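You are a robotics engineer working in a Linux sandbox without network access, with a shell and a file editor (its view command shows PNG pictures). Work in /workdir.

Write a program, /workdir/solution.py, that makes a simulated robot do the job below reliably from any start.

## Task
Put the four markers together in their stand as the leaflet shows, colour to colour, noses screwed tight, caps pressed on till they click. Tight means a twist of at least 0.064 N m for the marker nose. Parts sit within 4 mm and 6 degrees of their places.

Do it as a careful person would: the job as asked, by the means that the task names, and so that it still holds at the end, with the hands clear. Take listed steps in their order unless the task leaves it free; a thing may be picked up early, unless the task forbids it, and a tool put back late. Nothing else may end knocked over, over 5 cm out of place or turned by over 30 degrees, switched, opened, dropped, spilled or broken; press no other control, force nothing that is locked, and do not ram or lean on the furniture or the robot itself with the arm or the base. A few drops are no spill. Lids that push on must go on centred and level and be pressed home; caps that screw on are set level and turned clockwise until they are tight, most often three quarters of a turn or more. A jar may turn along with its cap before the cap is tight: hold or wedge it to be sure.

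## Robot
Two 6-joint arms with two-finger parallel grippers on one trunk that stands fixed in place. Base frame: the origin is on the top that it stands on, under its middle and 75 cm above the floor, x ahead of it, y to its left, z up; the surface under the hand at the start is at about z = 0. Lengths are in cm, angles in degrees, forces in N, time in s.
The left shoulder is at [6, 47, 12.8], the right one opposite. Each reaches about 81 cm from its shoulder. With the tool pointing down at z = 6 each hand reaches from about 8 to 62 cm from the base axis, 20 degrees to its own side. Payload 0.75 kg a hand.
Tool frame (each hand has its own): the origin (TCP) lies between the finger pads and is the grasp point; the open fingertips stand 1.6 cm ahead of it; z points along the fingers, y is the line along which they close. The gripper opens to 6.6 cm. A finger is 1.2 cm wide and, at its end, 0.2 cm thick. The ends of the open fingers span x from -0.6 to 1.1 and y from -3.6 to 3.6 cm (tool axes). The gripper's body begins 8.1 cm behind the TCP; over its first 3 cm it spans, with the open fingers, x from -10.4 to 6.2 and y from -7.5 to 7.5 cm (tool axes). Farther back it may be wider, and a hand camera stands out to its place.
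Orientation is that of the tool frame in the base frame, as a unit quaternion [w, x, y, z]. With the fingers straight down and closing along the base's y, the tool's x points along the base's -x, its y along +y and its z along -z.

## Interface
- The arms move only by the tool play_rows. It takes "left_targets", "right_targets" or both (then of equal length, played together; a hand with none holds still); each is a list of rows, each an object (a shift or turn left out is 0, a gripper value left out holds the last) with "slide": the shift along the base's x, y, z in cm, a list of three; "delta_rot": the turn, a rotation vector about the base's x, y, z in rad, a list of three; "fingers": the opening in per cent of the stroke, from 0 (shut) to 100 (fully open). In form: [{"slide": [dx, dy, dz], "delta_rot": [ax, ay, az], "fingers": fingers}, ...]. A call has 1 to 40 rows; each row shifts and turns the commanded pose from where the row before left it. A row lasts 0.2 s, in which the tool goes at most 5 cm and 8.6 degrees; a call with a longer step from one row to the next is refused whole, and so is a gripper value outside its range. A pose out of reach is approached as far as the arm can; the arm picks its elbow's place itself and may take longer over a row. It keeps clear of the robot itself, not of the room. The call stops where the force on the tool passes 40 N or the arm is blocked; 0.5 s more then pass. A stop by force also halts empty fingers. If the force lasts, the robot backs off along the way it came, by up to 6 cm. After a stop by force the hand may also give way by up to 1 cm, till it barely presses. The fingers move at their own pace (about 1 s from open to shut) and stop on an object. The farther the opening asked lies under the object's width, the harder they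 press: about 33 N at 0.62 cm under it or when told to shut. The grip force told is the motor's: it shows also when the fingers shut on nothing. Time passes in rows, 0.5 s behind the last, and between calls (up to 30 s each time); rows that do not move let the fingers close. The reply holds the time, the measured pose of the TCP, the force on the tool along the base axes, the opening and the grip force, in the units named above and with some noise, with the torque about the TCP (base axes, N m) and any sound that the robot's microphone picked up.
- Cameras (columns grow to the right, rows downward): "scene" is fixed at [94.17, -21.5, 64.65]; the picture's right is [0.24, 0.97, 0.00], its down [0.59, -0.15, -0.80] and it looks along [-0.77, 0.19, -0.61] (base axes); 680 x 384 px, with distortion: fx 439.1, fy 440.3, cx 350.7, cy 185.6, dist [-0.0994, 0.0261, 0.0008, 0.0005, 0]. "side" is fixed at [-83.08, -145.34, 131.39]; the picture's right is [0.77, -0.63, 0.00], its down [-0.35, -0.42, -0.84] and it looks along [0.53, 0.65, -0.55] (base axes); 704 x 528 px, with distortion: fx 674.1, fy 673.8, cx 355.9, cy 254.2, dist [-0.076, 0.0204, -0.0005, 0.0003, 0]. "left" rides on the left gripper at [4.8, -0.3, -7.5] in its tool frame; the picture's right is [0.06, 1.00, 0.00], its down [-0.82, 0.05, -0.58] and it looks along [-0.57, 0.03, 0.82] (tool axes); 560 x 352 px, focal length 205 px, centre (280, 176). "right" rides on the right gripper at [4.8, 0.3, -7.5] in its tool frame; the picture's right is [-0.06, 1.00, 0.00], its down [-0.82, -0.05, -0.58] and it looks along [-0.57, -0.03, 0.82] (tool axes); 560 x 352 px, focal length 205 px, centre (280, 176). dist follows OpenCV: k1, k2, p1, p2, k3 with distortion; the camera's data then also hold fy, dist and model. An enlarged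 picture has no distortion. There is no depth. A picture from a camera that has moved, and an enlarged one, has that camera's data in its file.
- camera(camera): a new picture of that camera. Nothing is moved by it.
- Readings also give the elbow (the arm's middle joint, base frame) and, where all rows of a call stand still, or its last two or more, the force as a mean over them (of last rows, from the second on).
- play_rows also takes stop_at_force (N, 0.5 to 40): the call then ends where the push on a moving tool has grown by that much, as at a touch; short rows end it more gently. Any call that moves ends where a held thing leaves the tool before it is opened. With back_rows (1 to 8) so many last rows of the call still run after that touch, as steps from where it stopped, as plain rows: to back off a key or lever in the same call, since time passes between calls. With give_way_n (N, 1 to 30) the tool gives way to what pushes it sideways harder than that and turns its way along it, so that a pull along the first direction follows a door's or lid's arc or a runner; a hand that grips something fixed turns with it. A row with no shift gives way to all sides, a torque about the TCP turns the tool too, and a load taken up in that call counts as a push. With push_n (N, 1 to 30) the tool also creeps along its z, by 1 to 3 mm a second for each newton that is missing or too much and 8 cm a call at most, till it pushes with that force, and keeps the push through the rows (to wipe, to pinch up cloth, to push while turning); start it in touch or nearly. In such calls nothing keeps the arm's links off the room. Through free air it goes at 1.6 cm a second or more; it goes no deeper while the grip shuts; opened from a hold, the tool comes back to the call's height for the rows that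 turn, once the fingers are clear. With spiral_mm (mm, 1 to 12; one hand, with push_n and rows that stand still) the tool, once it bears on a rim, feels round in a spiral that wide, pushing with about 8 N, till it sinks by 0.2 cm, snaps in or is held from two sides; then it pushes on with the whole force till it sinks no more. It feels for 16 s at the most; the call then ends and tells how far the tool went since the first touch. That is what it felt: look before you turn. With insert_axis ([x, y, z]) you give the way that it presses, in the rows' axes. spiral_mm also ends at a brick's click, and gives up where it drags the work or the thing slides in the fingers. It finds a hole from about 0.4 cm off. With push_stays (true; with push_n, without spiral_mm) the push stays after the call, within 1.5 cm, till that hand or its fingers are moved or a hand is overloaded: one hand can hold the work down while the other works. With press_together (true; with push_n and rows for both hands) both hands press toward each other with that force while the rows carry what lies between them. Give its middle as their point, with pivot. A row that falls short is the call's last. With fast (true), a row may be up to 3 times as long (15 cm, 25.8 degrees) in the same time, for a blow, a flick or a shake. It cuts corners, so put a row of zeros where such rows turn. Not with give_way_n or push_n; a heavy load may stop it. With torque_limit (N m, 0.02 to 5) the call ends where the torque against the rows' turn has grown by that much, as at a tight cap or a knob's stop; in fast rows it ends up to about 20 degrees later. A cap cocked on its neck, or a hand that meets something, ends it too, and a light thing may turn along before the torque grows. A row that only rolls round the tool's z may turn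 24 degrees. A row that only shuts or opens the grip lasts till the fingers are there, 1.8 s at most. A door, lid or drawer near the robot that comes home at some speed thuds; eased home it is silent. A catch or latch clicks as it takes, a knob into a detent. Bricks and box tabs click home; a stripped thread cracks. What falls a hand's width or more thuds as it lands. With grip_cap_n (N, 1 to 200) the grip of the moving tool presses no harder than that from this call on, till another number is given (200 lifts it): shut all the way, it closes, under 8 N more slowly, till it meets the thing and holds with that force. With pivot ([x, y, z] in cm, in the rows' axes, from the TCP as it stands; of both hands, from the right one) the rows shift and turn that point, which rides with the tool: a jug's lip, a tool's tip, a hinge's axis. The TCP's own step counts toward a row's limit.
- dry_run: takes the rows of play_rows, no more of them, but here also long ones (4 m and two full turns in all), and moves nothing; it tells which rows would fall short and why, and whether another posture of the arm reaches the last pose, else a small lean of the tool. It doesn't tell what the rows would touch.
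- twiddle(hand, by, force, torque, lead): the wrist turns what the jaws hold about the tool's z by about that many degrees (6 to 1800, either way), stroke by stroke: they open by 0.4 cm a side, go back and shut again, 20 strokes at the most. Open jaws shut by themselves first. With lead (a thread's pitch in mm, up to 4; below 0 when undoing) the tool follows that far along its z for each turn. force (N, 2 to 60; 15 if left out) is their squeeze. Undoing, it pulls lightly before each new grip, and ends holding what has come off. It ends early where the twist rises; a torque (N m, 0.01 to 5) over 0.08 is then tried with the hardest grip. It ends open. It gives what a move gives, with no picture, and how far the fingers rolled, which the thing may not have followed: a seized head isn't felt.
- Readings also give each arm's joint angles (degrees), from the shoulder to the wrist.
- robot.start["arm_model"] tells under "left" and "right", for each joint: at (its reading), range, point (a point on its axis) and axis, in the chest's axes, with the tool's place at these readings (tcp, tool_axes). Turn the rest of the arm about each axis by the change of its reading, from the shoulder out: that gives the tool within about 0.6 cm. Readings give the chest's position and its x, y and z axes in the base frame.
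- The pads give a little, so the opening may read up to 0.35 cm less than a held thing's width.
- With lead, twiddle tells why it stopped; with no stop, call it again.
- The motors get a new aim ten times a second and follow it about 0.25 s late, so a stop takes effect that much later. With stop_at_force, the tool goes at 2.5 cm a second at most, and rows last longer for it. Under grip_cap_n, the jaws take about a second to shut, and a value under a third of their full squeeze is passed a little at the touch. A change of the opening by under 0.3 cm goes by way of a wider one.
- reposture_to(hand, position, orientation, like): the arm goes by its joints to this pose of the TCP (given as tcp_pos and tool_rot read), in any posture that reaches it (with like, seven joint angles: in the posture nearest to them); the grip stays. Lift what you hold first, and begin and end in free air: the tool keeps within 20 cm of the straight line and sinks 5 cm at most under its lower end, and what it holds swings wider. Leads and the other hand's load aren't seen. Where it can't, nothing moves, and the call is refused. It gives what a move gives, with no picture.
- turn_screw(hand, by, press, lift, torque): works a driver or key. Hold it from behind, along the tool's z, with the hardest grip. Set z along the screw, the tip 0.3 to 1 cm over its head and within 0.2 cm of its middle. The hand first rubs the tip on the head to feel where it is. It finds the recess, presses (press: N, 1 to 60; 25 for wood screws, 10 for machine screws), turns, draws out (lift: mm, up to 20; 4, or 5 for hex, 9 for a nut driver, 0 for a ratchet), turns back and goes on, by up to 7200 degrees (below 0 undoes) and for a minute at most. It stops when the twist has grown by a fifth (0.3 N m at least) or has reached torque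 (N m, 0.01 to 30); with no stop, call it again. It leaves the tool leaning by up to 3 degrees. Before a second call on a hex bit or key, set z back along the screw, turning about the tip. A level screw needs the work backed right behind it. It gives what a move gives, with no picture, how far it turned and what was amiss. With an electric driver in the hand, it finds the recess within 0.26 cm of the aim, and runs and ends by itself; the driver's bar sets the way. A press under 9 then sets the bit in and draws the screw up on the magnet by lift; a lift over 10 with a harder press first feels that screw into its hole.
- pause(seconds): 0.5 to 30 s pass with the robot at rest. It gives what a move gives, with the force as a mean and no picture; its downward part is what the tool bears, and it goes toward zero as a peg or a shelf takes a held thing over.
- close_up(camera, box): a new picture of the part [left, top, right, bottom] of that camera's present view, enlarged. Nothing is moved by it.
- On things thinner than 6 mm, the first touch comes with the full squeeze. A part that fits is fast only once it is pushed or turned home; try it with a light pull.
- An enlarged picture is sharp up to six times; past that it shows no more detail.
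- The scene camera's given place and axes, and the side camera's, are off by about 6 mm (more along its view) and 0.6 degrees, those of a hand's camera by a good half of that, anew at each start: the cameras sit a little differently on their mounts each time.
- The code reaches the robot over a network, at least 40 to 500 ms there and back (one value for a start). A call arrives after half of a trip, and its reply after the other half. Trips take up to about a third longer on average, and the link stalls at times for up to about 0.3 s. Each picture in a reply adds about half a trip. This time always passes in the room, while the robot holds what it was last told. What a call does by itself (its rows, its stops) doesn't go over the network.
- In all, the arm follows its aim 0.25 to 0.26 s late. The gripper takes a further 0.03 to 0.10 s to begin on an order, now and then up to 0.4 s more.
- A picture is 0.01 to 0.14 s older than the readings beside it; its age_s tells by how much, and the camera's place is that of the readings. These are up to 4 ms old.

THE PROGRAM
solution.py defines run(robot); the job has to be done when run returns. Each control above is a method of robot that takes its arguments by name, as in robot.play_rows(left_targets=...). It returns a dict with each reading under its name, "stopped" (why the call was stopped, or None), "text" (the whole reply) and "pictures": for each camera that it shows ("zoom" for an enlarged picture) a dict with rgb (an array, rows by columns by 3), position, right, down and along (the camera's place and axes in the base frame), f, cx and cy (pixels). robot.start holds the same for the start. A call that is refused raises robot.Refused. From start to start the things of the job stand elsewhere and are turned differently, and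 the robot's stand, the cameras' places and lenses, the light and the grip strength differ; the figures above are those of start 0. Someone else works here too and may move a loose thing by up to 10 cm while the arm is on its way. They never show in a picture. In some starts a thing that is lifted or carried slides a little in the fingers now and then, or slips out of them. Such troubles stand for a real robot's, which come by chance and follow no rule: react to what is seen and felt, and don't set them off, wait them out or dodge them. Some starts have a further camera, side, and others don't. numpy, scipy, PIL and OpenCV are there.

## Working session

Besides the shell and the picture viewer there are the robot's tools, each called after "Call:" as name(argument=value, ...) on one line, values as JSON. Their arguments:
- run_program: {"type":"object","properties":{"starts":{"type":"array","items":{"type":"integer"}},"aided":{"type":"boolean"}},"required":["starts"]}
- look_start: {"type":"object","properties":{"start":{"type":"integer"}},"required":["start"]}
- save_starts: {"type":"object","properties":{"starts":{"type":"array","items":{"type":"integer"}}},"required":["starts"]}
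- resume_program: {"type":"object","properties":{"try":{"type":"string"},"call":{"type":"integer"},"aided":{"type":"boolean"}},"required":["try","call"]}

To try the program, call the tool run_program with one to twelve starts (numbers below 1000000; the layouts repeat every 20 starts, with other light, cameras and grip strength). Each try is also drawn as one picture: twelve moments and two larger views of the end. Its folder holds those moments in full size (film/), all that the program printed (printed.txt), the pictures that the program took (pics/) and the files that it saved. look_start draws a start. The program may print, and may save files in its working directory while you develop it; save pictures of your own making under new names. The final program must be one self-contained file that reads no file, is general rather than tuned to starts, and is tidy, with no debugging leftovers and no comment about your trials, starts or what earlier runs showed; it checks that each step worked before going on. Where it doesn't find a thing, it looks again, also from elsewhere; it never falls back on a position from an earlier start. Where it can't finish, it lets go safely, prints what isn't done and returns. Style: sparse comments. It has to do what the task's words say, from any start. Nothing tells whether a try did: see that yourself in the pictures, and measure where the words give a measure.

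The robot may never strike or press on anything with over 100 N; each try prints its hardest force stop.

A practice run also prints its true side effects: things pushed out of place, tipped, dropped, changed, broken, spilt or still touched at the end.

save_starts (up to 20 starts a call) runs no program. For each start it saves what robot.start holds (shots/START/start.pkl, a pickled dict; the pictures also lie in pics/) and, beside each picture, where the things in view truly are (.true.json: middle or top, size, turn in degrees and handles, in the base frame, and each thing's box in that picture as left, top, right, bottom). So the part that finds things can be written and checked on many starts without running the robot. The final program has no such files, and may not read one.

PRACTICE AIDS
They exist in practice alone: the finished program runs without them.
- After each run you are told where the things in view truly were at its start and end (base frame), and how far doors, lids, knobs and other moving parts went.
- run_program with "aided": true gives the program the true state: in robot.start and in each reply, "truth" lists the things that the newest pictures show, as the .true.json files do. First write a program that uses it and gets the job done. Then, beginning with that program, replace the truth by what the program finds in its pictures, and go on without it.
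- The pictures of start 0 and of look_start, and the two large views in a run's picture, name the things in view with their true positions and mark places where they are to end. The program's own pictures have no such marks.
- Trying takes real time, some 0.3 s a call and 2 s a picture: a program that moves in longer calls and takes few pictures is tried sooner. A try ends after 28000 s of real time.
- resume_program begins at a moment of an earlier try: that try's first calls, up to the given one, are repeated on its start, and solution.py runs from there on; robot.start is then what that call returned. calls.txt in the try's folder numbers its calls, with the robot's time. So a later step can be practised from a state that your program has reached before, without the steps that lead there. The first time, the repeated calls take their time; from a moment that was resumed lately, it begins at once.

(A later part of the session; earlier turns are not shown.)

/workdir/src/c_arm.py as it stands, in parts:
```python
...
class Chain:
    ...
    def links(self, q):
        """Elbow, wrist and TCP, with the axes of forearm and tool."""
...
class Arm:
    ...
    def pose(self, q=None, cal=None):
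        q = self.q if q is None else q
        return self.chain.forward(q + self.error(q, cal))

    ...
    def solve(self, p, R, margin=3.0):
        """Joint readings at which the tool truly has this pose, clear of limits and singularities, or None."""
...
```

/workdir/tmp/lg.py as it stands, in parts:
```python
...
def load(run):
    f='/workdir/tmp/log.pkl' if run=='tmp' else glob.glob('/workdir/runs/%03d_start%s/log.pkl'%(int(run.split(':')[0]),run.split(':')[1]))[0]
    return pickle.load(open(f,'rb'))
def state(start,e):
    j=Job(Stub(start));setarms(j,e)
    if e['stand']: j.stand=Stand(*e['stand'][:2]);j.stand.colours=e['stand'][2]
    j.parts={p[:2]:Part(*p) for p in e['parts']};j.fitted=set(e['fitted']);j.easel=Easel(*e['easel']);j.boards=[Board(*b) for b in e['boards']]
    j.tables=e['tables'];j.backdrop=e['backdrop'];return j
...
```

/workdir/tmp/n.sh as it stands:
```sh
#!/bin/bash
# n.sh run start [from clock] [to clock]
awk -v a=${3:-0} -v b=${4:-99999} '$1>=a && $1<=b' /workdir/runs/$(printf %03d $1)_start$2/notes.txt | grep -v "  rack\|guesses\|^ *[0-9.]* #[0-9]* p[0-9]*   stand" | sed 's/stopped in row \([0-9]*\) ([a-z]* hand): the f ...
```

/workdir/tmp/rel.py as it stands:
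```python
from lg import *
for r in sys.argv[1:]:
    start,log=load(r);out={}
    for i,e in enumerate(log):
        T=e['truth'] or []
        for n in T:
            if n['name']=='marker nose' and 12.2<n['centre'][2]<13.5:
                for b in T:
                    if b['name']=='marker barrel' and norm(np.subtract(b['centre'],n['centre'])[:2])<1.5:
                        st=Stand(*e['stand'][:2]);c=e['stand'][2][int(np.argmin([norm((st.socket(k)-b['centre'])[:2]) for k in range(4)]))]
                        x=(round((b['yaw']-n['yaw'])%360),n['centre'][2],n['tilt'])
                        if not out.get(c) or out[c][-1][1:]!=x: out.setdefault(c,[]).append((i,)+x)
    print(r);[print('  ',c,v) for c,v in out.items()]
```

Call:
run_program(starts=[304,310,311,314,317,318], aided=true)

```text
start 304: the program ran to its end; ended at 1844 s after 919 calls; force stops 0; side effects: none; picture: runs/022_start304/film.png
truly, at the start (base frame, cm): marker stand middle [35.4, 0.3, 1.9], turned 0.0 degrees; marker barrel middle [41.0, 34.1, 5.6], turned -89.0 degrees; ink cartridge middle [35.3, 27.0, 6.1], turned -89.0 degrees; marker barrel middle [29.4, 34.0, 5.6], turned -89.0 degrees; ink cartridge middle [46.9, 27.1, 6.1], turned -89.0 degrees; marker barrel middle [46.8, 34.1, 5.6], turned -89.0 degrees; ink cartridge middle [29.5, 27.0, 6.1], turned -89.0 degrees; marker barrel middle [35.2, 34.0, 5.6], turned -89.0 degrees; ink cartridge middle [41.1, 27.1, 6.1], turned -89.0 degrees; marker nose middle [38.5, -33.7, 3.0], turned 175.0 degrees; nib cap middle [38.7, -8.2, 2.0], turned -170.0 degrees; marker nose middle [46.1, 13.2, 3.0], turned 52.0 degrees; nib cap middle [31.8, -21.8, 2.8], turned -104.0 degrees; marker nose middle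 [18.0, -19.0, 1.1], turned 46.0 degrees; nib cap middle [46.5, -32.7, 2.0], turned -171.0 degrees; marker nose middle [29.5, -8.2, 3.0], turned 165.0 degrees
truly, at the end (base frame, cm): marker stand middle [35.3, -1.7, 1.9], turned 15.0 degrees; marker barrel middle [25.6, -3.7, 5.5], turned -64.0 degrees; ink cartridge middle [25.6, -3.7, 6.4], turned -58.0 degrees; marker barrel middle [32.0, -2.0, 5.5], turned -38.0 degrees; ink cartridge middle [31.9, -2.0, 6.4], turned -32.0 degrees; marker barrel middle [38.4, -0.2, 5.5], turned 128.0 degrees; ink cartridge middle [38.4, -0.2, 6.4], turned 165.0 degrees; marker barrel middle [44.8, 1.4, 5.5], turned 50.0 degrees; ink cartridge middle [44.8, 1.4, 6.4], turned -28.0 degrees; marker nose middle [25.6, -3.7, 12.4], turned 169.0 degrees; nib cap middle [25.6, -3.7, 14.2], turned 87.0 degrees; marker nose middle [32.0, -2.0, 12.4], turned 92.0 degrees; nib cap middle [32.0, -2.0, 14.2], turned 172.0 degrees; marker nose middle [38.4, -0.2, 12.4], turned 0.0 degrees; nib cap middle [38.4, -0.2, 14.2], turned -9.0 degrees; marker nose middle [44.8, 1.4, 12.4], turned -41.0 degrees
green nose: the stand is not where it was
green nose: the stand is not where it was
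all four markers are assembled
clock 1844 cpu 128 real 2713 pics 151

start 310: the program ran to its end; ended at 1523 s after 871 calls; force stops 0; side effects: none; picture: runs/022_start310/film.png
truly, at the start (base frame, cm): marker stand middle [33.7, -10.5, 1.9], turned 1.0 degrees; marker barrel middle [41.9, 24.0, 5.6], turned -90.0 degrees; ink cartridge middle [36.1, 17.0, 6.1], turned -90.0 degrees; marker barrel middle [30.3, 24.0, 5.6], turned -90.0 degrees; ink cartridge middle [47.7, 17.0, 6.1], turned -90.0 degrees; marker barrel middle [47.7, 24.0, 5.6], turned -90.0 degrees; ink cartridge middle [30.3, 17.0, 6.1], turned -90.0 degrees; marker barrel middle [36.1, 24.0, 5.6], turned -90.0 degrees; ink cartridge middle [41.9, 17.0, 6.1], turned -90.0 degrees; marker nose middle [49.3, 8.4, 3.0], turned 29.0 degrees; nib cap middle [56.9, -28.2, 2.0], turned -177.0 degrees; marker nose middle [45.1, -18.2, 3.0], turned -4.0 degrees; nib cap middle [25.4, -18.3, 2.0], turned 41.0 degrees; marker nose middle [43.2, 8.7, 3.0], turned 142.0 degrees; nib cap middle [42.8, -39.9, 2.0], turned -55.0 degrees; marker nose middle [48.9, 0.3, 3.0], turned 95.0 degrees
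truly, at the end (base frame, cm): marker stand middle [33.7, -10.5, 1.9], turned 1.0 degrees; marker barrel middle [23.8, -10.1, 5.5], turned 33.0 degrees; ink cartridge middle [23.7, -10.1, 6.4], turned 164.0 degrees; marker barrel middle [30.4, -9.9, 5.5], turned 97.0 degrees; ink cartridge middle [30.3, -9.9, 6.4], turned -109.0 degrees; marker barrel middle [37.0, -9.9, 5.5], turned 75.0 degrees; ink cartridge middle [37.0, -9.9, 6.4], turned -154.0 degrees; marker barrel middle [43.6, -9.7, 5.5], turned -36.0 degrees; ink cartridge middle [43.6, -9.6, 6.4], turned -155.0 degrees; marker nose middle [23.8, -10.1, 12.4], turned 64.0 degrees; nib cap middle [23.8, -10.1, 14.2], turned 46.0 degrees; marker nose middle [30.4, -9.9, 12.4], turned -11.0 degrees; nib cap middle [30.4, -9.9, 14.2], turned 103.0 degrees; marker nose middle [37.0, -9.9, 12.4], turned -156.0 degrees; nib cap middle [37.0, -9.9, 14.2], turned 6.0 degrees; marker nose middle [43.6, -9.7, 12.4], turned 119.0 degrees
all four markers are assembled
clock 1523 cpu 110 real 2245 pics 138

start 311: the program ran to its end; ended at 1814 s after 1024 calls; force stops 0; side effects: none; picture: runs/022_start311/film.png
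truly, at the start (base frame, cm): marker stand middle [35.2, 0.2, 1.9], turned 173.0 degrees; marker barrel middle [41.9, 24.0, 5.6], turned -90.0 degrees; ink cartridge middle [36.1, 17.0, 6.1], turned -90.0 degrees; marker barrel middle [30.3, 24.0, 5.6], turned -90.0 degrees; ink cartridge middle [47.7, 17.0, 6.1], turned -90.0 degrees; marker barrel middle [47.7, 24.0, 5.6], turned -90.0 degrees; ink cartridge middle [30.3, 17.0, 6.1], turned -90.0 degrees; marker barrel middle [36.1, 24.0, 5.6], turned -90.0 degrees; ink cartridge middle [41.9, 17.0, 6.1], turned -90.0 degrees; marker nose middle [44.1, -28.9, 3.8], turned 36.0 degrees; nib cap middle [31.2, -14.5, 2.0], turned 138.0 degrees; marker nose middle [32.8, -41.2, 3.0], turned -23.0 degrees; nib cap middle [25.2, -40.0, 2.0], turned -151.0 degrees; marker nose middle [49.5, -30.9, 3.8], turned -120.0 degrees; nib cap middle [32.4, -22.7, 2.8], turned -78.0 degrees; marker nose middle [33.8, 9.8, 3.0], turned -71.0 degrees
truly, at the end (base frame, cm): marker stand middle [35.2, 0.2, 1.9], turned 173.0 degrees; marker barrel middle [45.0, -1.7, 5.5], turned 34.0 degrees; ink cartridge middle [45.1, -1.6, 6.4], turned 153.0 degrees; marker barrel middle [38.4, -0.8, 5.5], turned -117.0 degrees; marker barrel middle [31.8, 0.0, 5.5], turned 93.0 degrees; ink cartridge middle [31.8, 0.1, 6.4], turned 98.0 degrees; marker barrel middle [25.3, 0.8, 5.5], turned -87.0 degrees; ink cartridge middle [25.3, 0.8, 6.4], turned -50.0 degrees; marker nose middle [45.0, -1.7, 12.4], turned 103.0 degrees; nib cap middle [45.0, -1.7, 14.2], turned -100.0 degrees; marker nose middle [38.4, -0.8, 12.4], turned 140.0 degrees; nib cap middle [38.4, -0.8, 14.2], turned -1.0 degrees; marker nose middle [31.8, 0.0, 12.4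], turned 28.0 degrees; nib cap middle [31.8, 0.0, 14.2], turned -48.0 degrees; marker nose middle [25.3, 0.8, 12.4], turned 143.0 degrees; nib cap middle [25.3, 0.8, 14.2], turned -47.0 degrees
green nose: the right arm cannot reach that pose
all four markers are assembled
clock 1814 cpu 126 real 2725 pics 154

start 314: the program ran to its end; ended at 1814 s after 1131 calls; force stops 0; side effects: none; picture: runs/022_start314/film.png
truly, at the start (base frame, cm): marker stand middle [20.7, 13.7, 1.9], turned -165.0 degrees; marker barrel middle [36.9, 34.0, 5.6], turned -90.0 degrees; ink cartridge middle [31.1, 27.0, 6.1], turned -90.0 degrees; marker barrel middle [25.3, 34.0, 5.6], turned -90.0 degrees; ink cartridge middle [42.7, 27.0, 6.1], turned -90.0 degrees; marker barrel middle [42.7, 34.0, 5.6], turned -90.0 degrees; ink cartridge middle [25.3, 27.0, 6.1], turned -90.0 degrees; marker barrel middle [31.1, 34.0, 5.6], turned -90.0 degrees; ink cartridge middle [36.9, 27.0, 6.1], turned -90.0 degrees; marker nose middle [16.1, -13.5, 1.1], turned -127.0 degrees; nib cap middle [29.8, -2.0, 2.0], turned -167.0 degrees; marker nose middle [45.0, 12.6, 3.0], turned 9.0 degrees; nib cap middle [45.2, 4.4, 2.0], turned 156.0 degrees; marker nose middle [49.6, -32.0, 3.0], turned 50.0 degrees; nib cap middle [20.2, -24.8, 1.1], turned -32.0 degrees; marker nose middle [23.9, 0.5, 3.0], turned -77.0 degrees
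truly, at the end (base frame, cm): marker stand middle [20.7, 13.6, 1.9], turned -165.0 degrees; marker barrel middle [30.5, 15.7, 5.5], turned 35.0 degrees; ink cartridge middle [30.4, 15.7, 6.4], turned 0.0 degrees; marker barrel middle [24.1, 13.9, 5.5], turned -10.0 degrees; ink cartridge middle [24.0, 13.9, 6.4], turned 3.0 degrees; marker barrel middle [17.7, 12.2, 5.5], turned -64.0 degrees; ink cartridge middle [17.6, 12.2, 6.4], turned -13.0 degrees; marker barrel middle [11.3, 10.4, 5.5], turned -75.0 degrees; ink cartridge middle [11.3, 10.4, 6.4], turned -31.0 degrees; marker nose middle [30.5, 15.7, 12.4], turned -47.0 degrees; nib cap middle [30.5, 15.7, 14.2], turned -31.0 degrees; marker nose middle [24.1, 13.9, 12.4], turned 101.0 degrees; nib cap middle [24.1, 13.9, 14.2], turned 141.0 degrees; marker nose middle [17.7, 12.2, 12.4], turned 74.0 degrees; nib cap middle [17.7, 12.2, 14.2], turned 120.0 degrees; marker nose middle [11.3, 10.4, 12.4], turned 103.0 degrees
black nose: the black nose is not in the fingers as it should be
black nose: the black nose is not in the fingers as it should be
black nose: the black nose is not in the fingers as it should be
all four markers are assembled
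clock 1814 cpu 184 real 2843 pics 256

start 317: the program ran to its end; ended at 1641 s after 950 calls; force stops 0; side effects: none; picture: runs/022_start317/film.png
truly, at the start (base frame, cm): marker stand middle [28.6, -4.5, 1.9], turned 160.0 degrees; marker barrel middle [41.9, 24.0, 5.6], turned -90.0 degrees; ink cartridge middle [36.1, 17.0, 6.1], turned -90.0 degrees; marker barrel middle [30.3, 24.0, 5.6], turned -90.0 degrees; ink cartridge middle [47.7, 17.0, 6.1], turned -90.0 degrees; marker barrel middle [47.7, 24.0, 5.6], turned -90.0 degrees; ink cartridge middle [30.3, 17.0, 6.1], turned -90.0 degrees; marker barrel middle [36.1, 24.0, 5.6], turned -90.0 degrees; ink cartridge middle [41.9, 17.0, 6.1], turned -90.0 degrees; marker nose middle [39.0, 7.1, 3.0], turned -10.0 degrees; nib cap middle [56.8, -32.2, 2.0], turned 124.0 degrees; marker nose middle [22.6, -28.5, 3.0], turned -8.0 degrees; nib cap middle [26.5, -23.3, 2.8], turned 67.0 degrees; marker nose middle [39.5, -19.4, 3.8], turned 21.0 degrees; nib cap middle [52.6, -24.4, 1.2], turned 102.0 degrees; marker nose middle [46.8, -10.0, 3.0], turned 165.0 degrees
truly, at the end (base frame, cm): marker stand middle [28.6, -4.5, 1.9], turned 160.0 degrees; marker barrel middle [37.7, -8.4, 5.5], turned 93.0 degrees; ink cartridge middle [37.7, -8.5, 6.4], turned -148.0 degrees; marker barrel middle [31.4, -6.2, 5.5], turned -69.0 degrees; ink cartridge middle [31.4, -6.1, 6.4], turned -54.0 degrees; marker barrel middle [25.3, -3.9, 5.5], turned -59.0 degrees; ink cartridge middle [25.4, -3.9, 6.4], turned -33.0 degrees; marker barrel middle [19.1, -1.5, 5.5], turned -71.0 degrees; ink cartridge middle [19.1, -1.6, 6.4], turned -62.0 degrees; marker nose middle [37.7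, -8.4, 12.4], turned 52.0 degrees; nib cap middle [37.7, -8.4, 14.2], turned 125.0 degrees; marker nose middle [31.4, -6.2, 12.4], turned -46.0 degrees; nib cap middle [31.4, -6.2, 14.2], turned -142.0 degrees; marker nose middle [25.3, -3.9, 12.4], turned -146.0 degrees; nib cap middle [25.3, -3.9, 14.2], turned -102.0 degrees; marker nose middle [19.1, -1.5, 12.4], turned -70.0 degrees
black cap: the black cap is not where it was
all four markers are assembled
clock 1641 cpu 123 real 2395 pics 188

start 318: the program ran to its end; ended at 1822 s after 976 calls; force stops 0; side effects: none; picture: runs/022_start318/film.png
truly, at the start (base frame, cm): marker stand middle [26.1, 1.4, 1.9], turned -174.0 degrees; marker barrel middle [31.9, 29.0, 5.6], turned -90.0 degrees; ink cartridge middle [26.1, 22.0, 6.1], turned -90.0 degrees; marker barrel middle [20.3, 29.0, 5.6], turned -90.0 degrees; ink cartridge middle [37.7, 22.0, 6.1], turned -90.0 degrees; marker barrel middle [37.7, 29.0, 5.6], turned -90.0 degrees; ink cartridge middle [20.3, 22.0, 6.1], turned -90.0 degrees; marker barrel middle [26.1, 29.0, 5.6], turned -90.0 degrees; ink cartridge middle [31.9, 22.0, 6.1], turned -90.0 degrees; marker nose middle [13.3, -20.7, 3.0], turned -175.0 degrees; nib cap middle [35.8, -23.1, 2.8], turned -19.0 degrees; marker nose middle [38.9, -16.1, 3.8], turned -112.0 degrees; nib cap middle [20.4, -15.4, 2.8], turned -25.0 degrees; marker nose middle [38.4, 12.3, 3.0], turned 14.0 degrees; nib cap middle [18.6, -31.0, 1.1], turned -178.0 degrees; marker nose middle [30.2, -10.1, 3.0], turned 56.0 degrees
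truly, at the end (base frame, cm): marker stand middle [26.1, 1.4, 1.9], turned -174.0 degrees; marker barrel middle [36.0, 1.8, 5.5], turned -139.0 degrees; ink cartridge middle [36.0, 1.8, 6.4], turned -126.0 degrees; marker barrel middle [29.4, 1.1, 5.5], turned 105.0 degrees; ink cartridge middle [29.5, 1.1, 6.4], turned -69.0 degrees; marker barrel middle [22.9, 0.5, 5.5], turned -177.0 degrees; ink cartridge middle [22.8, 0.5, 6.4], turned -65.0 degrees; marker barrel middle [16.2, -0.2, 5.5], turned -6.0 degrees; ink cartridge middle [16.3, -0.3, 6.4], turned 178.0 degrees; marker nose middle [36.0, 1.8, 12.4], turned -90.0 degrees; nib cap middle [36.0, 1.8, 14.2], turned -111.0 degrees; marker nose middle [29.4, 1.1, 12.4], turned -24.0 degrees; nib cap middle [29.5, 1.1, 14.2], turned -42.0 degrees; marker nose middle [22.9, 0.5, 12.4], turned 142.0 degrees; nib cap middle [18.6, -31.0, 1.1], turned -178.0 degrees; marker nose middle [16.2, -0.2, 12.4], turned -83.0 degrees
blue cap: the fingers did not get around the blue cap
blue cap: the fingers did not get around the blue cap
blue cap: the fingers did not get around the blue cap
blue cap: the fingers did not get around the blue cap
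blue cap: the fingers did not get around the blue cap
not done: blue cap
clock 1822 cpu 162 real 2631 pics 206
```

```bash
cd /workdir; tmp/n.sh 22 318 | grep -n "blue cap\|TROUBLE\|at grip\| end \|!" | tail -42 | cut -c1-200
```

```text
207:1333.2 #721 p120 end [ 18.78 -32.84 1.18] 0.7140771150588989 0.7648252883561457
208:1336.4 #723 p121 end [ 18.58 -28.84 1.18] 1.2906361818313599 0.8414066095077303
209:1336.4 #723 p121 pick blue cap [ 18.68 -30.84 1.18] right lean 52 spin 345
210:1342.2 #724 p121 ! ["right hand out of reach, approached as far as the arm can: row 23 (row 23: the arm would meet the robot's body; short by 0.3 cm and 6.0 degrees)"] None
211:1343.7 #726 p122 sight blue cap [ 0.09 -0.11 -0.03] [ 0.03 -1. -0.02] share 0.85 agree 1.00
212:1348.6 #729 p122 ! ["right hand out of reach, approached as far as the arm can: row 3 (row 3: the arm would meet the robot's body; short by 0.4 cm and 0.0 degrees)"] None
213:1348.6 #729 p122 at grip [-0.03 -0.05 -1.11]
214:1348.6 #729 p122 TROUBLE the fingers did not get around the blue cap
217:1415.8 #766 p136 end [ 18.78 -32.84 1.18] 0.5360949039459229 0.808898627501931
218:1422.0 #768 p137 end [ 18.58 -28.84 1.18] 1.1760942935943604 0.9495906862896556
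219:1422.0 #768 p137 pick blue cap [ 18.68 -30.84 1.18] right lean 52 spin 345
220:1427.7 #769 p137 ! ["right hand out of reach, approached as far as the arm can: row 22 (row 22: the arm would meet the robot's body; short by 0.3 cm and 6.0 degrees)"] None
221:1429.1 #771 p138 sight blue cap [ 0.1 -0.12 -0.02] [ 0.03 -1. -0.02] share 0.84 agree 1.00
222:1432.4 #773 p138 ! ["right hand out of reach, approached as far as the arm can: row 3 (row 3: the arm would meet the robot's body; short by 0.3 cm and 0.0 degrees)"] None
223:1432.4 #773 p138 at grip [ 0.12 0.06 -0.96]
224:1432.4 #773 p138 TROUBLE the fingers did not get around the blue cap
229:1507.9 #813 p152 at grip [-0.03 -0.13 -0.1 ]
235:1534.9 #829 p156 ! ['heard: snap'] STOP21
239:1546.0 #835 p158 end [ 18.53 -28.93 1.18] 1.3220323324203491 0.8452066946213262
240:1553.8 #837 p159 end [ 18.73 -32.92 1.18] 0.7890371084213257 0.7968756272312268
241:1553.8 #837 p159 pick blue cap [ 18.63 -30.92 1.18] right lean 52 spin 345
242:1559.8 #838 p159 ! ["right hand out of reach, approached as far as the arm can: row 23 (row 23: the arm would meet the robot's body; short by 0.4 cm and 8.0 degrees)"] None
243:1561.5 #840 p160 sight blue cap [ 0.13 -0.02 -0.02] [ 0.02 -1. -0.02] share 0.81 agree 1.00
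244:1568.1 #844 p160 ! ["right hand out of reach, approached as far as the arm can: row 3 (row 3: the arm would meet the robot's body; short by 0.4 cm and 0.0 degrees)"] None
245:1568.1 #844 p160 at grip [ 0.02 -0.1 -1.05]
246:1568.1 #844 p160 TROUBLE the fingers did not get around the blue cap
249:1634.4 #880 p174 end [ 18.84 -32.83 1.18] 0.5363787412643433 0.8123230477240003
250:1640.9 #882 p175 end [ 18.52 -28.85 1.18] 1.1651877164840698 0.9442465320082808
251:1640.9 #882 p175 pick blue cap [ 18.68 -30.84 1.18] right lean 52 spin 345
252:1647.1 #883 p175 ! ["right hand out of reach, approached as far as the arm can: row 23 (row 23: the arm would meet the robot's body; short by 0.4 cm and 7.0 degrees)"] None
253:1648.5 #885 p176 sight blue cap [ 0.07 -0.11 -0.02] [ 0.03 -1. -0.01] share 0.83 agree 1.00
254:1655.5 #889 p176 ! ["right hand out of reach, approached as far as the arm can: row 4 (row 4: the arm would meet the robot's body; short by 0.7 cm and 0.0 degrees)"] None
255:1655.5 #889 p176 at grip [ 0.13 -0.07 -0.77]
256:1655.5 #889 p176 TROUBLE the fingers did not get around the blue cap
259:1728.4 #926 p190 end [ 18.6 -28.93 1.18] 1.2019062042236328 0.9467644687749854
260:1732.8 #928 p191 end [ 18.78 -32.92 1.18] 0.5018649697303772 0.8139264626366165
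261:1732.8 #928 p191 pick blue cap [ 18.69 -30.92 1.18] right lean 52 spin 345
262:1738.6 #929 p191 ! ["right hand out of reach, approached as far as the arm can: row 22 (row 22: the arm would meet the robot's body; short by 0.3 cm and 6.0 degrees)"] None
263:1740.1 #931 p192 sight blue cap [ 0.07 -0.03 -0.02] [ 0.03 -1. -0.02] share 0.86 agree 1.00
264:1746.8 #935 p192 ! ["right hand out of reach, approached as far as the arm can: row 3 (row 3: the arm would meet the robot's body; short by 0.4 cm and 0.0 degrees)"] None
265:1746.8 #935 p192 at grip [ 0.09 0.06 -0.99]
266:1746.8 #935 p192 TROUBLE the fingers did not get around the blue cap
```

```bash
cd /workdir; tmp/n.sh 22 304 | grep -v "align\|over \|enter\|sink" | awk '$1>560 && $1<1150' | cut -c1-170 | head -90
```

```text
 571.6 #317 p76 stroke 8 119 of 120 False w 2.47 [-0.26 -0.46 -0.23] [-4.0, 3.4, 9.3] 
 589.8 #324 p76 stroke 8 119 of 120 False w 2.38 [-0.23 -0.28 0.01] [-4.9, 3.7, 8.5] 
 607.7 #331 p76 stroke 8 120 of 120 False w 2.45 [-0.22 -0.49 0.01] [-5.3, 2.7, 9.8] 
 623.6 #337 p76 stroke 8 119 of 120 False w 2.47 [-0.24 -0.43 -0.28] [-5.0, 2.3, 8.8] 
 641.1 #344 p76 stroke 8 120 of 120 False w 2.37 [-0.31 -0.33 0.1 ] [-4.3, 3.6, 8.1] 
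 657.0 #350 p76 stroke 8 119 of 120 False w 2.45 [-0.18 -0.49 -0.33] [-3.6, 2.4, 9.7] 
 674.9 #357 p76 stroke 8 119 of 120 False w 2.46 [-0.27 -0.44 -0.43] [-3.8, 3.2, 7.9] 
 690.9 #363 p76 stroke 8 119 of 120 False w 2.41 [-0.19 -0.43 -0.36] [-4.8, 3.7, 7.7] 
 705.7 #369 p76 stroke 16 55 of 80 True w 2.42 [ 0.38 -0.77 -0.25] [-0.3, 0.6, 5.6] stopped in row 13 (left hand): the torque grew by the amount
 721.9 #376 p76 stroke 16 78 of 80 False w 2.38 [ 0.02 -0.86 -0.2 ] [-4.8, 4.7, 17.3] 
 737.2 #383 p76 stroke 16 35 of 80 True w 2.37 [ 0.45 -0.47 -0.06] [-3.0, 2.9, 1.7] stopped in row 9 (left hand): the torque grew by the amount 
 752.5 #390 p76 stroke 16 68 of 70 False w 2.20 [-0.2 -1.16 -0.53] [-5.9, 5.5, 17.7] 
 769.8 #396 p76 stroke 16 68 of 70 False w 2.23 [ 0.01 -1.11 -0.7 ] [-7.9, 6.1, 17.8] 
 776.2 #401 p77 TROUBLE the stand is not where it was
 788.6 #409 p78 inspect green nose [-0.02 0.06 -0.07] [-0.24 0.04] merit 0.81 agree 0.96
 791.1 #411 p79 inspect green nose [-0.04 0.04 -0.02] [-0.29 0.08] merit 0.83 agree 0.97
 791.1 #411 p79 screw green nose left lean 24 0.5542609554634066 -99.44573904453658
 799.8 #414 p80 TROUBLE the stand is not where it was
 854.5 #448 p93 stand [35.19 0.39 3.7 ] 2.748660843188357 0.3957685127566895
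 854.5 #448 p93 stand [35.64 -1.72 3.7 ] 15.297287394586894 0.9360108917631041
 854.5 #448 p93 stock [57.93 6.05 0.7 ] [array([38.4, 30.4, 0. ]), array([ 39.2, -16.4, 0. ])] [] [('green barrel', [45.0, 1.5, 5.5]), ('blue barrel', [38.7, -0.3, 5.5]),
 854.5 #448 p93 pick blue nose [ 18.27 -18.95 1.07] right lean 66 spin 0
 869.2 #450 p94 sight blue nose [-0.04 -0.06 -0.07] [-0.95 0.03 -0.32] share 0.80 agree 1.00
 873.3 #452 p94 at grip [0.05 0.03 0.01]
 875.8 #454 p94 insert blue nose [38.66 -0.27 10.25] spin 120
 916.4 #480 p101 inspect blue nose [-0.06 0.12 0.6 ] [ 0.08 -0.05] merit 0.78 agree 1.00
 916.4 #480 p101 screw blue nose right lean 12 115.01183788976972 -4.988162110230257
 927.2 #483 p102 sight blue nose [-0.1 0.04 0. ] share 0.89
 933.5 #486 p102 at grip [ 0.14 -0.05 -0.04]
 944.2 #491 p102 stroke 8 120 of 120 False w 2.49 [ 0.38 0.08 -0.2 ] [-3.1, -5.7, 8.7] 
 958.7 #497 p102 stroke 8 119 of 120 False w 2.47 [ 0.58 0.06 -0.22] [-4.7, -6.5, 9.5] 
 973.3 #503 p102 stroke 8 120 of 120 False w 2.38 [ 0.52 0.08 -0.22] [-2.9, -7.1, 8.9] 
 987.6 #509 p102 stroke 8 120 of 120 False w 2.47 [ 0.32 0.08 -0.12] [-2.5, -7.2, 9.2] 
1003.9 #516 p102 stroke 8 120 of 120 False w 2.45 [ 0.34 0.05 -0.17] [-3.3, -5.7, 8.7] 
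1018.3 #522 p102 stroke 8 119 of 120 False w 2.38 [ 0.47 0.04 -0.13] [-3.2, -6.3, 9.1] 
1032.9 #528 p102 stroke 8 119 of 120 False w 2.43 [ 0.5 0.13 -0.19] [-3.4, -7.0, 9.7] 
1047.2 #534 p102 stroke 8 120 of 120 False w 2.47 [ 0.55 0.03 -0.17] [-2.2, -5.2, 9.0] 
1061.4 #540 p102 stroke 8 120 of 120 False w 2.41 [0.43 0.01 0.01] [-2.9, -5.8, 9.8] 
1076.3 #546 p102 stroke 8 119 of 120 False w 2.43 [ 0.51 0.09 -0.1 ] [-2.5, -5.7, 9.8] 
1093.9 #553 p102 stroke 16 66 of 80 True w 2.36 [ 0.62 0.16 -0.09] [1.9, 3.1, 5.1] stopped in row 13 (right hand): the torque grew by the amoun
1109.7 #560 p102 stroke 16 79 of 80 False w 2.40 [ 0.53 0.07 -0.21] [-4.2, -6.4, 17.9] 
1112.1 #561 p102 ! ["right hand out of reach, approached as far as the arm can: row 1 (row 1: the arm can't take that pose from this posture; short by 0.0 cm and 4.0 degr
1126.7 #567 p102 stroke 16 64 of 80 True w 2.39 [0.75 0.4 0.1 ] [1.7, 2.9, 5.3] stopped in row 12 (right hand): the torque grew by the amoun
1140.4 #574 p102 stroke 16 69 of 70 False w 2.48 [ 0.51 0.14 -0.15] [-4.5, -5.9, 17.2] 
1142.8 #575 p102 ! ["right hand out of reach, approached as far as the arm can: row 1 (row 1: the arm can't take that pose from this posture; short by 0.0 cm and 4.0 degr
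```

```bash
cd /workdir; cat tmp/lg.py | head -60; cat > tmp/e7.py <<'E'
import pickle,sys,cv2,numpy as np
st,L=pickle.load(open('runs/022_start304/log.pkl','rb'))
for i in range(73,83):
    e=L[i]
    print(i,e['cam'],e['clock'],e['call'],[(t['name'][7:],t['centre'],t.get('yaw'),t.get('tilt')) for t in e['truth'] if t['name']=='marker stand'], e['stand'][0].round(1), np.degrees(e['stand'][1]).round(1))
E
timeout 60 python3 tmp/e7.py; sed -n 394,416p runs/022_start304/calls.txt | tr '\n' ';'; grep "  stand" runs/022_start304/notes.txt | awk '$1>500 && $1<870'
```

```text
from dev import *
def load(run):
    f='/workdir/tmp/log.pkl' if run=='tmp' else glob.glob('/workdir/runs/%03d_start%s/log.pkl'%(int(run.split(':')[0]),run.split(':')[1]))[0]
    return pickle.load(open(f,'rb'))
def state(start,e):
    j=Job(Stub(start));setarms(j,e)
    if e['stand']: j.stand=Stand(*e['stand'][:2]);j.stand.colours=e['stand'][2]
    j.parts={p[:2]:Part(*p) for p in e['parts']};j.fitted=set(e['fitted']);j.easel=Easel(*e['easel']);j.boards=[Board(*b) for b in e['boards']]
    j.tables=e['tables'];j.backdrop=e['backdrop'];return j
def view(j,e):
    old={k:(a.q,a.width,a.load,a.cal) for k,a in j.arms.items()};setarms(j,e);v=View(unpack(e),j.arms,e['cam'])
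    for k,a in j.arms.items(): a.q,a.width,a.load,a.cal=old[k]
    return v
def show(start,log,i,scale=1,raw=False,gain=1.0):
    e=log[i];j=state(start,e);v=view(j,e);B=[]
    if 'fit' in e and not raw:
        v.C,v.R,parts,st=e['fit'];B=[Part(*p) for p in parts]+([Stand(*st)] if st else [])
    im=draw(v,B,scale,gain=gain);cv2.putText(im,'%d %s'%(i,e['cam']),(4,16),0,.55,(0,128,255),2);return im
def tile(ims,cols=3,name='/workdir/tmp/m.png'):
    h=max(i.shape[0] for i in ims);w=max(i.shape[1] for i in ims);ims=[cv2.copyMakeBorder(i,0,h-i.shape[0],0,w-i.shape[1],0) for i in ims]
    cols=min(cols,len(ims));ims+=[0*ims[0]]*(-len(ims)%cols);cv2.imwrite(name,np.vstack([np.hstack(ims[k:k+cols]) for k in range(0,len(ims),cols)]))
if __name__=='__main__':
    a=sys.argv[1:];raw='raw' in a;sc=2 if 'x2' in a else 1;g=2. if 'g2' in a else 1.;a=[x for x in a if x not in('raw','x2','g2')];ims=[]
    for x in a:
        if ':' in x or x=='tmp': start,log=load(x)
        else: ims.append(show(start,log,int(x),sc,raw,g))
    tile(ims,3 if sc==1 else 2)
73 right 509.9 291 [('stand', [35.4, 0.3, 1.9], 0.0, 0)] [35.7  0.2  3.7] -0.1
74 left 509.9 292 [('stand', [35.4, 0.3, 1.9], 0.0, 0)] [35.7  0.2  3.7] -0.1
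75 left 515.5 295 [('stand', [35.4, 0.3, 1.9], 0.0, 0)] [35.7  0.2  3.7] -0.2
76 left 522.2 298 [('stand', [35.4, 0.3, 1.9], 0.0, 0)] [35.7  0.2  3.7] -0.1
77 left 776.2 401 [('stand', [35.3, -1.8, 1.9], 15.0, 0)] [35.7  0.3  3.7] -0.2
78 right 788.6 409 [('stand', [35.3, -1.8, 1.9], 15.0, 0)] [35.7  0.3  3.7] -0.2
79 right 791.1 411 [('stand', [35.3, -1.8, 1.9], 15.0, 0)] [35.2  0.6  3.7] 0.8
80 left 799.8 414 [('stand', [35.3, -1.8, 1.9], 15.0, 0)] [35.2  0.5  3.7] 1.4
81 left 812.7 423 [('stand', [35.3, -1.8, 1.9], 15.0, 0)] [35.2  0.5  3.7] 1.4
82 left 815.9 425 [('stand', [35.3, -1.8, 1.9], 15.0, 0)] [35.2  0.5  3.7] 1.4
394 761.1 s play_rows;395 762.5 s play_rows;396 769.8 s play_rows;397 771.0 s play_rows;398 772.4 s play_rows;399 774.2 s play_rows;400 776.2 s play_rows;401 776.4 s close_up;402 777.7 s play_rows;403 778.7 s play_rows;404 781.9 s play_rows;405 783.0 s play_rows;406 784.0 s play_rows;407 785.1 s play_rows;408 788.6 s play_rows;409 788.9 s close_up;410 791.1 s play_rows;411 791.4 s close_up;412 796.2 s play_rows;413 799.8 s play_rows;414 800.1 s close_up;415 801.4 s play_rows;416 802.3 s play_rows; 509.9 #292 p74   stand [1.] [139] [-0.04 -0.01  0.  ]
 515.5 #295 p75   stand [1.] [102] [0.   0.01 0.  ]
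 522.2 #298 p76   stand [1.] [53] [0.02 0.07 0.  ]
 776.2 #401 p77   stand [0.21] [90] [ 0.03 -0.34 -0.  ]
 788.6 #409 p78   stand [0.61] [57] [-0.54  0.3   0.  ]
 791.1 #411 p79   stand [0.61] [59] [-0.02 -0.03  0.  ]
 799.8 #414 p80   stand [0.49] [80] [-0.03  0.28  0.  ]
```

```bash
cd /workdir/tmp; timeout 300 python3 rel.py 19:220 20:223 20:224 20:230 | cut -c1-200; timeout 300 python3 rel.py 22:304 22:310 22:311 22:314 22:317 22:318 | sed 's/, 0)/)/g' | cut -c1-220
```

```text
19:220
   blue [(37, 116, 13.0, 0), (41, 108, 12.4, 0), (44, 108, 12.5, 3), (45, 108, 12.6, 3), (46, 107, 12.7, 2), (47, 106, 12.7, 2), (48, 105, 12.7, 2), (49, 103, 12.7, 2), (50, 65, 12.7, 1), (51, 91, 12.
20:223
   green [(37, 275, 13.0, 1), (39, 275, 13.0, 0), (41, 272, 12.4, 0), (44, 275, 12.4, 0), (46, 226, 12.4, 0), (47, 269, 12.4, 0), (48, 274, 12.4, 0), (49, 240, 12.5, 5), (50, 275, 12.4, 0), (51, 275, 
20:224
   green [(39, 2, 13.0, 0), (43, 0, 12.4, 0), (46, 2, 12.4, 5), (47, 0, 12.4, 0), (48, 328, 12.4, 3)]
20:230
   black [(37, 284, 13.0, 1), (39, 283, 13.0, 0), (41, 279, 12.4, 0), (44, 284, 12.4, 0), (46, 237, 12.4, 0), (47, 277, 12.4, 0), (48, 282, 12.4, 0), (49, 241, 12.4, 0), (50, 276, 12.4, 4), (51, 275, 
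22:304
   green [(73, 91, 13.0, 1), (75, 92, 13.0), (77, 92, 12.4), (126, 91, 12.4)]
   blue [(99, 128, 13.0, 1), (101, 129, 13.0), (103, 128, 12.4)]
   red [(109, 230, 13.0, 1), (111, 230, 13.0), (113, 230, 12.4)]
   black [(119, 127, 13.0), (123, 127, 12.4), (126, 128, 12.4), (150, 127, 12.4)]
22:310
   green [(75, 205, 13.0, 1), (77, 205, 13.0), (79, 204, 12.4), (99, 205, 12.4)]
   blue [(85, 235, 13.0, 3), (86, 234, 13.0, 3), (87, 234, 13.0), (89, 231, 12.4)]
   red [(95, 109, 13.0, 1), (97, 109, 13.0), (99, 108, 12.4)]
   black [(105, 335, 13.0), (109, 329, 12.4)]
22:311
   black [(79, 291, 13.0), (83, 291, 12.4)]
   red [(89, 103, 13.0, 1), (91, 103, 13.0), (93, 104, 12.4), (141, 103, 12.4)]
   blue [(101, 66, 13.0, 1), (103, 66, 13.0), (105, 65, 12.4)]
   green [(111, 130, 13.0), (129, 130, 12.4)]
22:314
   red [(174, 249, 13.0, 1), (176, 249, 13.0), (178, 248, 12.4), (236, 249, 12.4)]
   green [(184, 182, 13.0, 1), (194, 182, 13.0), (196, 182, 12.4)]
   blue [(202, 222, 13.0, 1), (204, 222, 13.0), (206, 221, 12.4), (253, 222, 12.4)]
   black [(216, 82, 13.2, 3), (220, 82, 13.0, 1), (222, 83, 13.0), (224, 83, 12.4), (230, 82, 12.4)]
22:317
   black [(113, 40, 13.0, 1), (115, 41, 13.0), (117, 41, 12.4)]
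   red [(123, 337, 13.0), (127, 338, 12.4), (173, 337, 12.4)]
   blue [(133, 88, 13.0, 1), (135, 88, 13.0), (137, 87, 12.4)]
   green [(143, 358, 13.0), (147, 358, 12.4), (187, 359, 12.4)]
22:318
   black [(73, 310, 13.0, 1), (75, 310, 13.0), (77, 310, 12.4), (113, 311, 12.4)]
   red [(83, 128, 13.0, 1), (85, 128, 13.0), (87, 128, 12.4), (119, 129, 12.4)]
   blue [(93, 42, 13.0, 1), (95, 42, 13.0), (97, 41, 12.4)]
   green [(103, 77, 13.0, 1), (105, 77, 13.0), (107, 78, 12.4), (157, 77, 12.4)]
```

```bash
cd /workdir; for d in runs/022_*; do echo $d; grep -h "stroke\|screw " $d/notes.txt | awk '{ if ($4=="stroke") { if ($5>=16) {s=$0; sub(/^[^[]*/,"",s); sub(/\].*/,"]",s); gsub(/ +/," ",s); printf "%s%s w%s%s ", $6,($9=="True"?"!":""),$11,s} } else if ($4=="screw") printf "\n %s %s L%s %d..%d: ", $5, $7,$9,$10,$11; }'; echo; done | cut -c1-260; cat runs/022_*/notes.txt | grep "  stand \[" | awk '{s=$5; gsub(/[][]/,"",s); printf "%.1f\n", s}' | sort -n | uniq -c
```

```text
runs/022_start304

 green left L36 10..-109: 55! w2.42[ 0.38 -0.77 -0.25] 78 w2.38[ 0.02 -0.86 -0.2 ] 35! w2.37[ 0.45 -0.47 -0.06] 68 w2.20[-0.2 -1.16 -0.53] 68 w2.23[ 0.01 -1.11 -0.7 ] 
 green left L24 0..-99: 
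 blue right L12 115..-4: 66! w2.36[ 0.62 0.16 -0.09] 79 w2.40[ 0.53 0.07 -0.21] 64! w2.39[0.75 0.4 0.1 ] 69 w2.48[ 0.51 0.14 -0.15] 68 w2.49[ 0.49 0.2 -0.59] 
 red right L0 209..-90: 17! w2.41[ 0.04 0.3 -0.12] 36! w2.47[ 0.19 0.34 -0.04] 69 w2.48[ 0.43 0.22 -0.16] 69 w2.39[ 0.49 0.26 -0.22] 
 black right L0 215..-84: 18! w2.45[ 0.13 0.34 -0.05] 25! w2.44[0.18 0.34 0.02] 69 w2.42[ 0.46 0.29 -0.32] 69 w2.20[ 0.34 0.23 -3.24] 
 green left L24 0..-109: 30! w2.48[ 0.43 -0.39 -0.19] 27! w2.48[ 0.54 -0.31 -0.19] 37! w2.39[ 0.52 -0.66 -0.2 ] 63 w2.40[ 0.31 -0.54 0.01] 
runs/022_start310

 green right L0 194..-105: 27! w2.37[ 0.17 0.28 -0.43] 39! w2.37[ 0.17 0.16 -0.38] 69 w2.40[ 0.26 0.19 -0.27] 70 w2.37[ 0.35 0.25 -0.42] 
 blue right L0 200..-99: 18! w2.40[ 0.1 0.32 -0.45] 10! w2.48[0.14 0.43 0.07] 70 w2.48[ 0.34 0.2 -0.52] 70 w2.47[ 0.67 0.31 -0.15] 
 red right L0 206..-93: 22! w2.49[-0.01 0.4 0. ] 17! w2.38[-0.02 0.29 -0.32] 69 w2.39[ 0.07 0.13 -0.37] 69 w2.39[ 0.24 0.18 -0.06] 
 black right L0 214..-85: 25! w2.38[0.14 0.42 0.05] 15! w2.53[0.06 0.51 0.07] 69 w2.38[ 0.15 0.25 -0.38] 69 w2.40[ 0.25 0.35 -0.19] 
runs/022_start311

 black right L24 99..0: 48! w2.39[ 0.59 0.45 -0.24] 61! w2.41[ 0.6 0.57 -0.4 ] 68 w2.51[ 0.65 0.4 -0.57] 68 w2.49[0.87 0.38 0.03] 
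 red right L12 114..-5: 56! w2.38[ 0.6 0.49 -0.45] 50! w2.49[ 0.42 0.5 -0.69] 68 w2.47[ 0.43 0.31 -0.32] 68 w2.49[ 0.48 0.35 -0.19] 
 blue right L12 140..-19: 49! w2.40[ 0.47 0.52 -0.41] 79 w2.47[ 0.76 0.37 -0.4 ] 79 w2.38[ 0.46 0.23 -0.22] 45! w2.40[ 0.46 0.7 -0.11] 68 w2.36[ 0.82 0.48 -0.07] 68 w2.38[0.5 0.35 0.01] 
 green right L0 218..-81: 
 green right L0 217..-82: 18! w2.38[-0.02 0.24 -0.36] 19! w2.49[-0.02 0.22 -0.27] 69 w2.38[0.38 0.29 0. ] 69 w2.37[ 0.05 0.07 -0.18] 
runs/022_start314

 red left L0 87..-212: 12! w2.37[ 0.09 -0.3 -0.1 ] 14! w2.49[ 0.1 -0.2 -0.13] 70 w2.48[-0.04 -0.34 -0.21] 69 w2.50[-0.03 -0.43 -0.19] 
 green left L0 68..-231: 21! w2.41[ 0.17 -0.27 -0.09] 22! w2.45[ 0.1 -0.35 -0.2 ] 69 w2.42[-0.18 -0.45 -0.17] 69 w2.39[-0.1 -0.28 -0.17] 
 blue left L0 77..-222: 12! w2.46[ 0.15 -0.23 -0.15] 14! w2.48[ 0.15 -0.22 -0.14] 70 w2.41[-0.04 -0.32 -0.24] 70 w2.43[-0.09 -0.43 -0.16] 
 black left L0 96..-203: 13! w2.46[ 0.05 -0.15 -0.27] 7! w2.42[ 0.38 -0.3 0.17] 69 w2.38[ 0.19 -0.37 -0.15] 69 w2.40[ 0.26 -0.27 -0.38] 
runs/022_start317

 black right L0 199..-100: 20! w2.48[ 0.11 0.31 -0.01] 6! w2.37[-0.01 0.2 -0.02] 69 w2.35[ 0.27 0.14 -0.27] 69 w2.35[ 0.31 0.16 -0.13] 
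 red right L0 207..-92: 17! w2.41[ 0.09 0.47 -0.16] 15! w2.49[ 0.07 0.4 -0.08] 70 w2.39[ 0.24 0.09 -0.03] 69 w2.38[ 0.41 0.21 -0.28] 
 blue right L0 215..-84: 16! w2.45[-0.09 0.27 0.05] 20! w2.44[-0.03 0.19 0.02] 69 w2.37[ 0.19 0.3 -0.24] 70 w2.39[ 0.15 0.28 -0.19] 
 green right L0 223..-76: 22! w2.42[-0.02 0.43 0.08] 16! w2.45[0.05 0.15 0.01] 70 w2.38[ 0.26 0.41 -0.33] 69 w2.42[0.2 0.44 0.3 ] 
runs/022_start318

 black left L12 23..-136: 46! w2.40[ 0.34 -0.45 -0.26] 44! w2.39[ 0.24 -0.5 -0.29] 69 w2.42[ 0.01 -0.69 -0.22] 69 w2.42[-0.01 -0.6 -0.28] 
 red left L0 87..-212: 31! w2.37[ 0.07 -0.09 -0.04] 17! w2.44[ 0.24 -0.3 -0.21] 69 w2.41[ 0.06 -0.47 -0.32] 69 w2.39[ 0.03 -0.53 -0.14] 
 blue right L0 220..-79: 29! w2.39[ 0.04 0.25 -0.05] 39! w2.41[ 0.06 0.12 -0.15] 69 w2.44[ 0.15 0.26 -0.08] 69 w2.41[ 0.35 0.34 -0.46] 
 green left L0 72..-227: 27! w2.41[ 0.12 -0.4 -0.44] 20! w2.39[-0.02 -0.2 -0.31] 69 w2.41[-0.16 -0.41 -0.5 ] 42! w2.39[ 0.09 -0.77 -0.25] 
      1 0.2
      1 0.5
      2 0.6
      5 0.7
      7 0.8
     51 0.9
    323 1.0
```

```bash
cd /workdir; grep -h "out of reach" runs/01[789]*/notes.txt runs/02*/notes.txt | sed 's/.*(row [0-9]*: //; s/;.*//' | sort | uniq -c; grep -H "robot's body" runs/01[789]*/notes.txt runs/02*/notes.txt | cut -c1-60 | head -20; cd tmp; cat > e7.py <<'E'
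from lg import *
start,log=load('22:318')
e=log[122]; j=state(start,e); arm=j.arms['right']
print(np.degrees(arm.q).round(1), np.degrees(arm.cal[:6]).round(1))
el,wr,p,_,R=arm.chain.links(arm.q); print('as read elbow',el,'wrist',wr,'tcp',p,'z',R[:,2],'x',R[:,0])
q=arm.solve(arm.pose()[0]+5.5*arm.pose()[1][:,2],arm.pose()[1],margin=0); print(np.degrees(q).round(1))
el,wr,p,_,R=arm.chain.links(q); print('as read elbow',el,'wrist',wr,'tcp',p)
print(np.degrees(arm.chain.limits).round())
E
timeout 60 python3 e7.py; tmp=1; cd ..; tmp/n.sh 22 311 | grep -B6 -A8 TROUBLE | cut -c1-170
```

```text
      1  318.5 #166 p44 TROUBLE the right arm was stopped: out of reach
      9 the arm can't take that pose from this posture
     10 the arm would meet the robot's body
runs/022_start318/notes.txt:1342.2 #724 p121     ! ["right h
runs/022_start318/notes.txt:1348.6 #729 p122     ! ["right h
runs/022_start318/notes.txt:1427.7 #769 p137     ! ["right h
runs/022_start318/notes.txt:1432.4 #773 p138     ! ["right h
runs/022_start318/notes.txt:1559.8 #838 p159     ! ["right h
runs/022_start318/notes.txt:1568.1 #844 p160     ! ["right h
runs/022_start318/notes.txt:1647.1 #883 p175     ! ["right h
runs/022_start318/notes.txt:1655.5 #889 p176     ! ["right h
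runs/022_start318/notes.txt:1738.6 #929 p191     ! ["right h
runs/022_start318/notes.txt:1746.8 #935 p192     ! ["right h
[  0.7 -11.9 152.5  41.1  64.7  63.8] [-0.5 -0.4  0.2  1.  -0.3  2. ]
as read elbow [  5.63 -47.    43.39] wrist [ 24.66 -46.78  20.2 ] tcp [ 19.4  -34.96   4.94] z [-0.26  0.59 -0.76] x [0.08 0.8  0.59]
[ 11.6  -2.5 156.8  54.4  51.3  56.3]
as read elbow [ 10.54 -46.06  43.04] wrist [ 23.27 -43.44  16.  ] tcp [ 18.01 -31.57   0.78]
[[-175.  175.]
 [-104.   70.]
 [   2.  178.]
 [-175.  175.]
 [-105.  126.]
 [-175.  175.]]
1389.6 #791 p110 align [0.82 0.99 0.87 1. ] agree 0.96 slid [ 0. -0. 0.02] tilt [-0.32 0.19] miss [0.21 0.04 1.46] tool [-0.11 -0.01 0.05]
1393.3 #794 p110 over [-0.06 -0.4 -3.74]
1395.4 #795 p110 enter [ 0.03 -0.23 2.08] STOP8 [-0.2, 0.1, 2.7]
1396.7 #798 p112 align [0.82 0.95 0.92 0. ] agree 0.93 slid [0.01 0. 0.01] tilt [0.07 0.15] miss [-0.01 -0. -0.24] tool [-0.13 -0.02 0.04]
1401.7 #801 p113 inspect green nose [-0.03 0.05 0.41] [-4.8 8.36] merit 0.79 agree 0.99
1401.7 #801 p113 screw green nose right lean 0 218.0718389191502 -81.92816108084982
1407.4 #802 p113 TROUBLE the right arm cannot reach that pose
1455.2 #835 p126 stand [35.4 0.43 3.7 ] 173.54605420133802 0.9936305732484076
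1455.2 #835 p126 stock [55.5 -2.38 0.7 ] [array([38.8, 20.8, 0. ]), array([ 39.2, -26. , 0. ])] [] [('black barrel', [45.2, -1.3, 5.5]), ('red barrel', [38.6, -0.5, 5.5])
1467.3 #837 p127 inspect green nose [-0.04 -0.01 0.51] [0.1 0.02] merit 0.77 agree 0.98
1467.3 #837 p127 screw green nose right lean 0 217.86757229615856 -82.13242770384144
1476.5 #840 p128 sight green nose [-0.03 -0.02 -0. ] share 0.88
1484.1 #844 p128 at grip [0.08 0.03 0.1 ]
1496.7 #850 p128 stroke 8 300 of 300 False w 2.40 [-0.03 0.14 -0.43] [-1.5, -2.9, 8.8] 
1512.2 #857 p128 stroke 8 300 of 300 False w 2.45 [-0.05 0.12 -0.34] [-0.6, -3.7, 10.7] 
```

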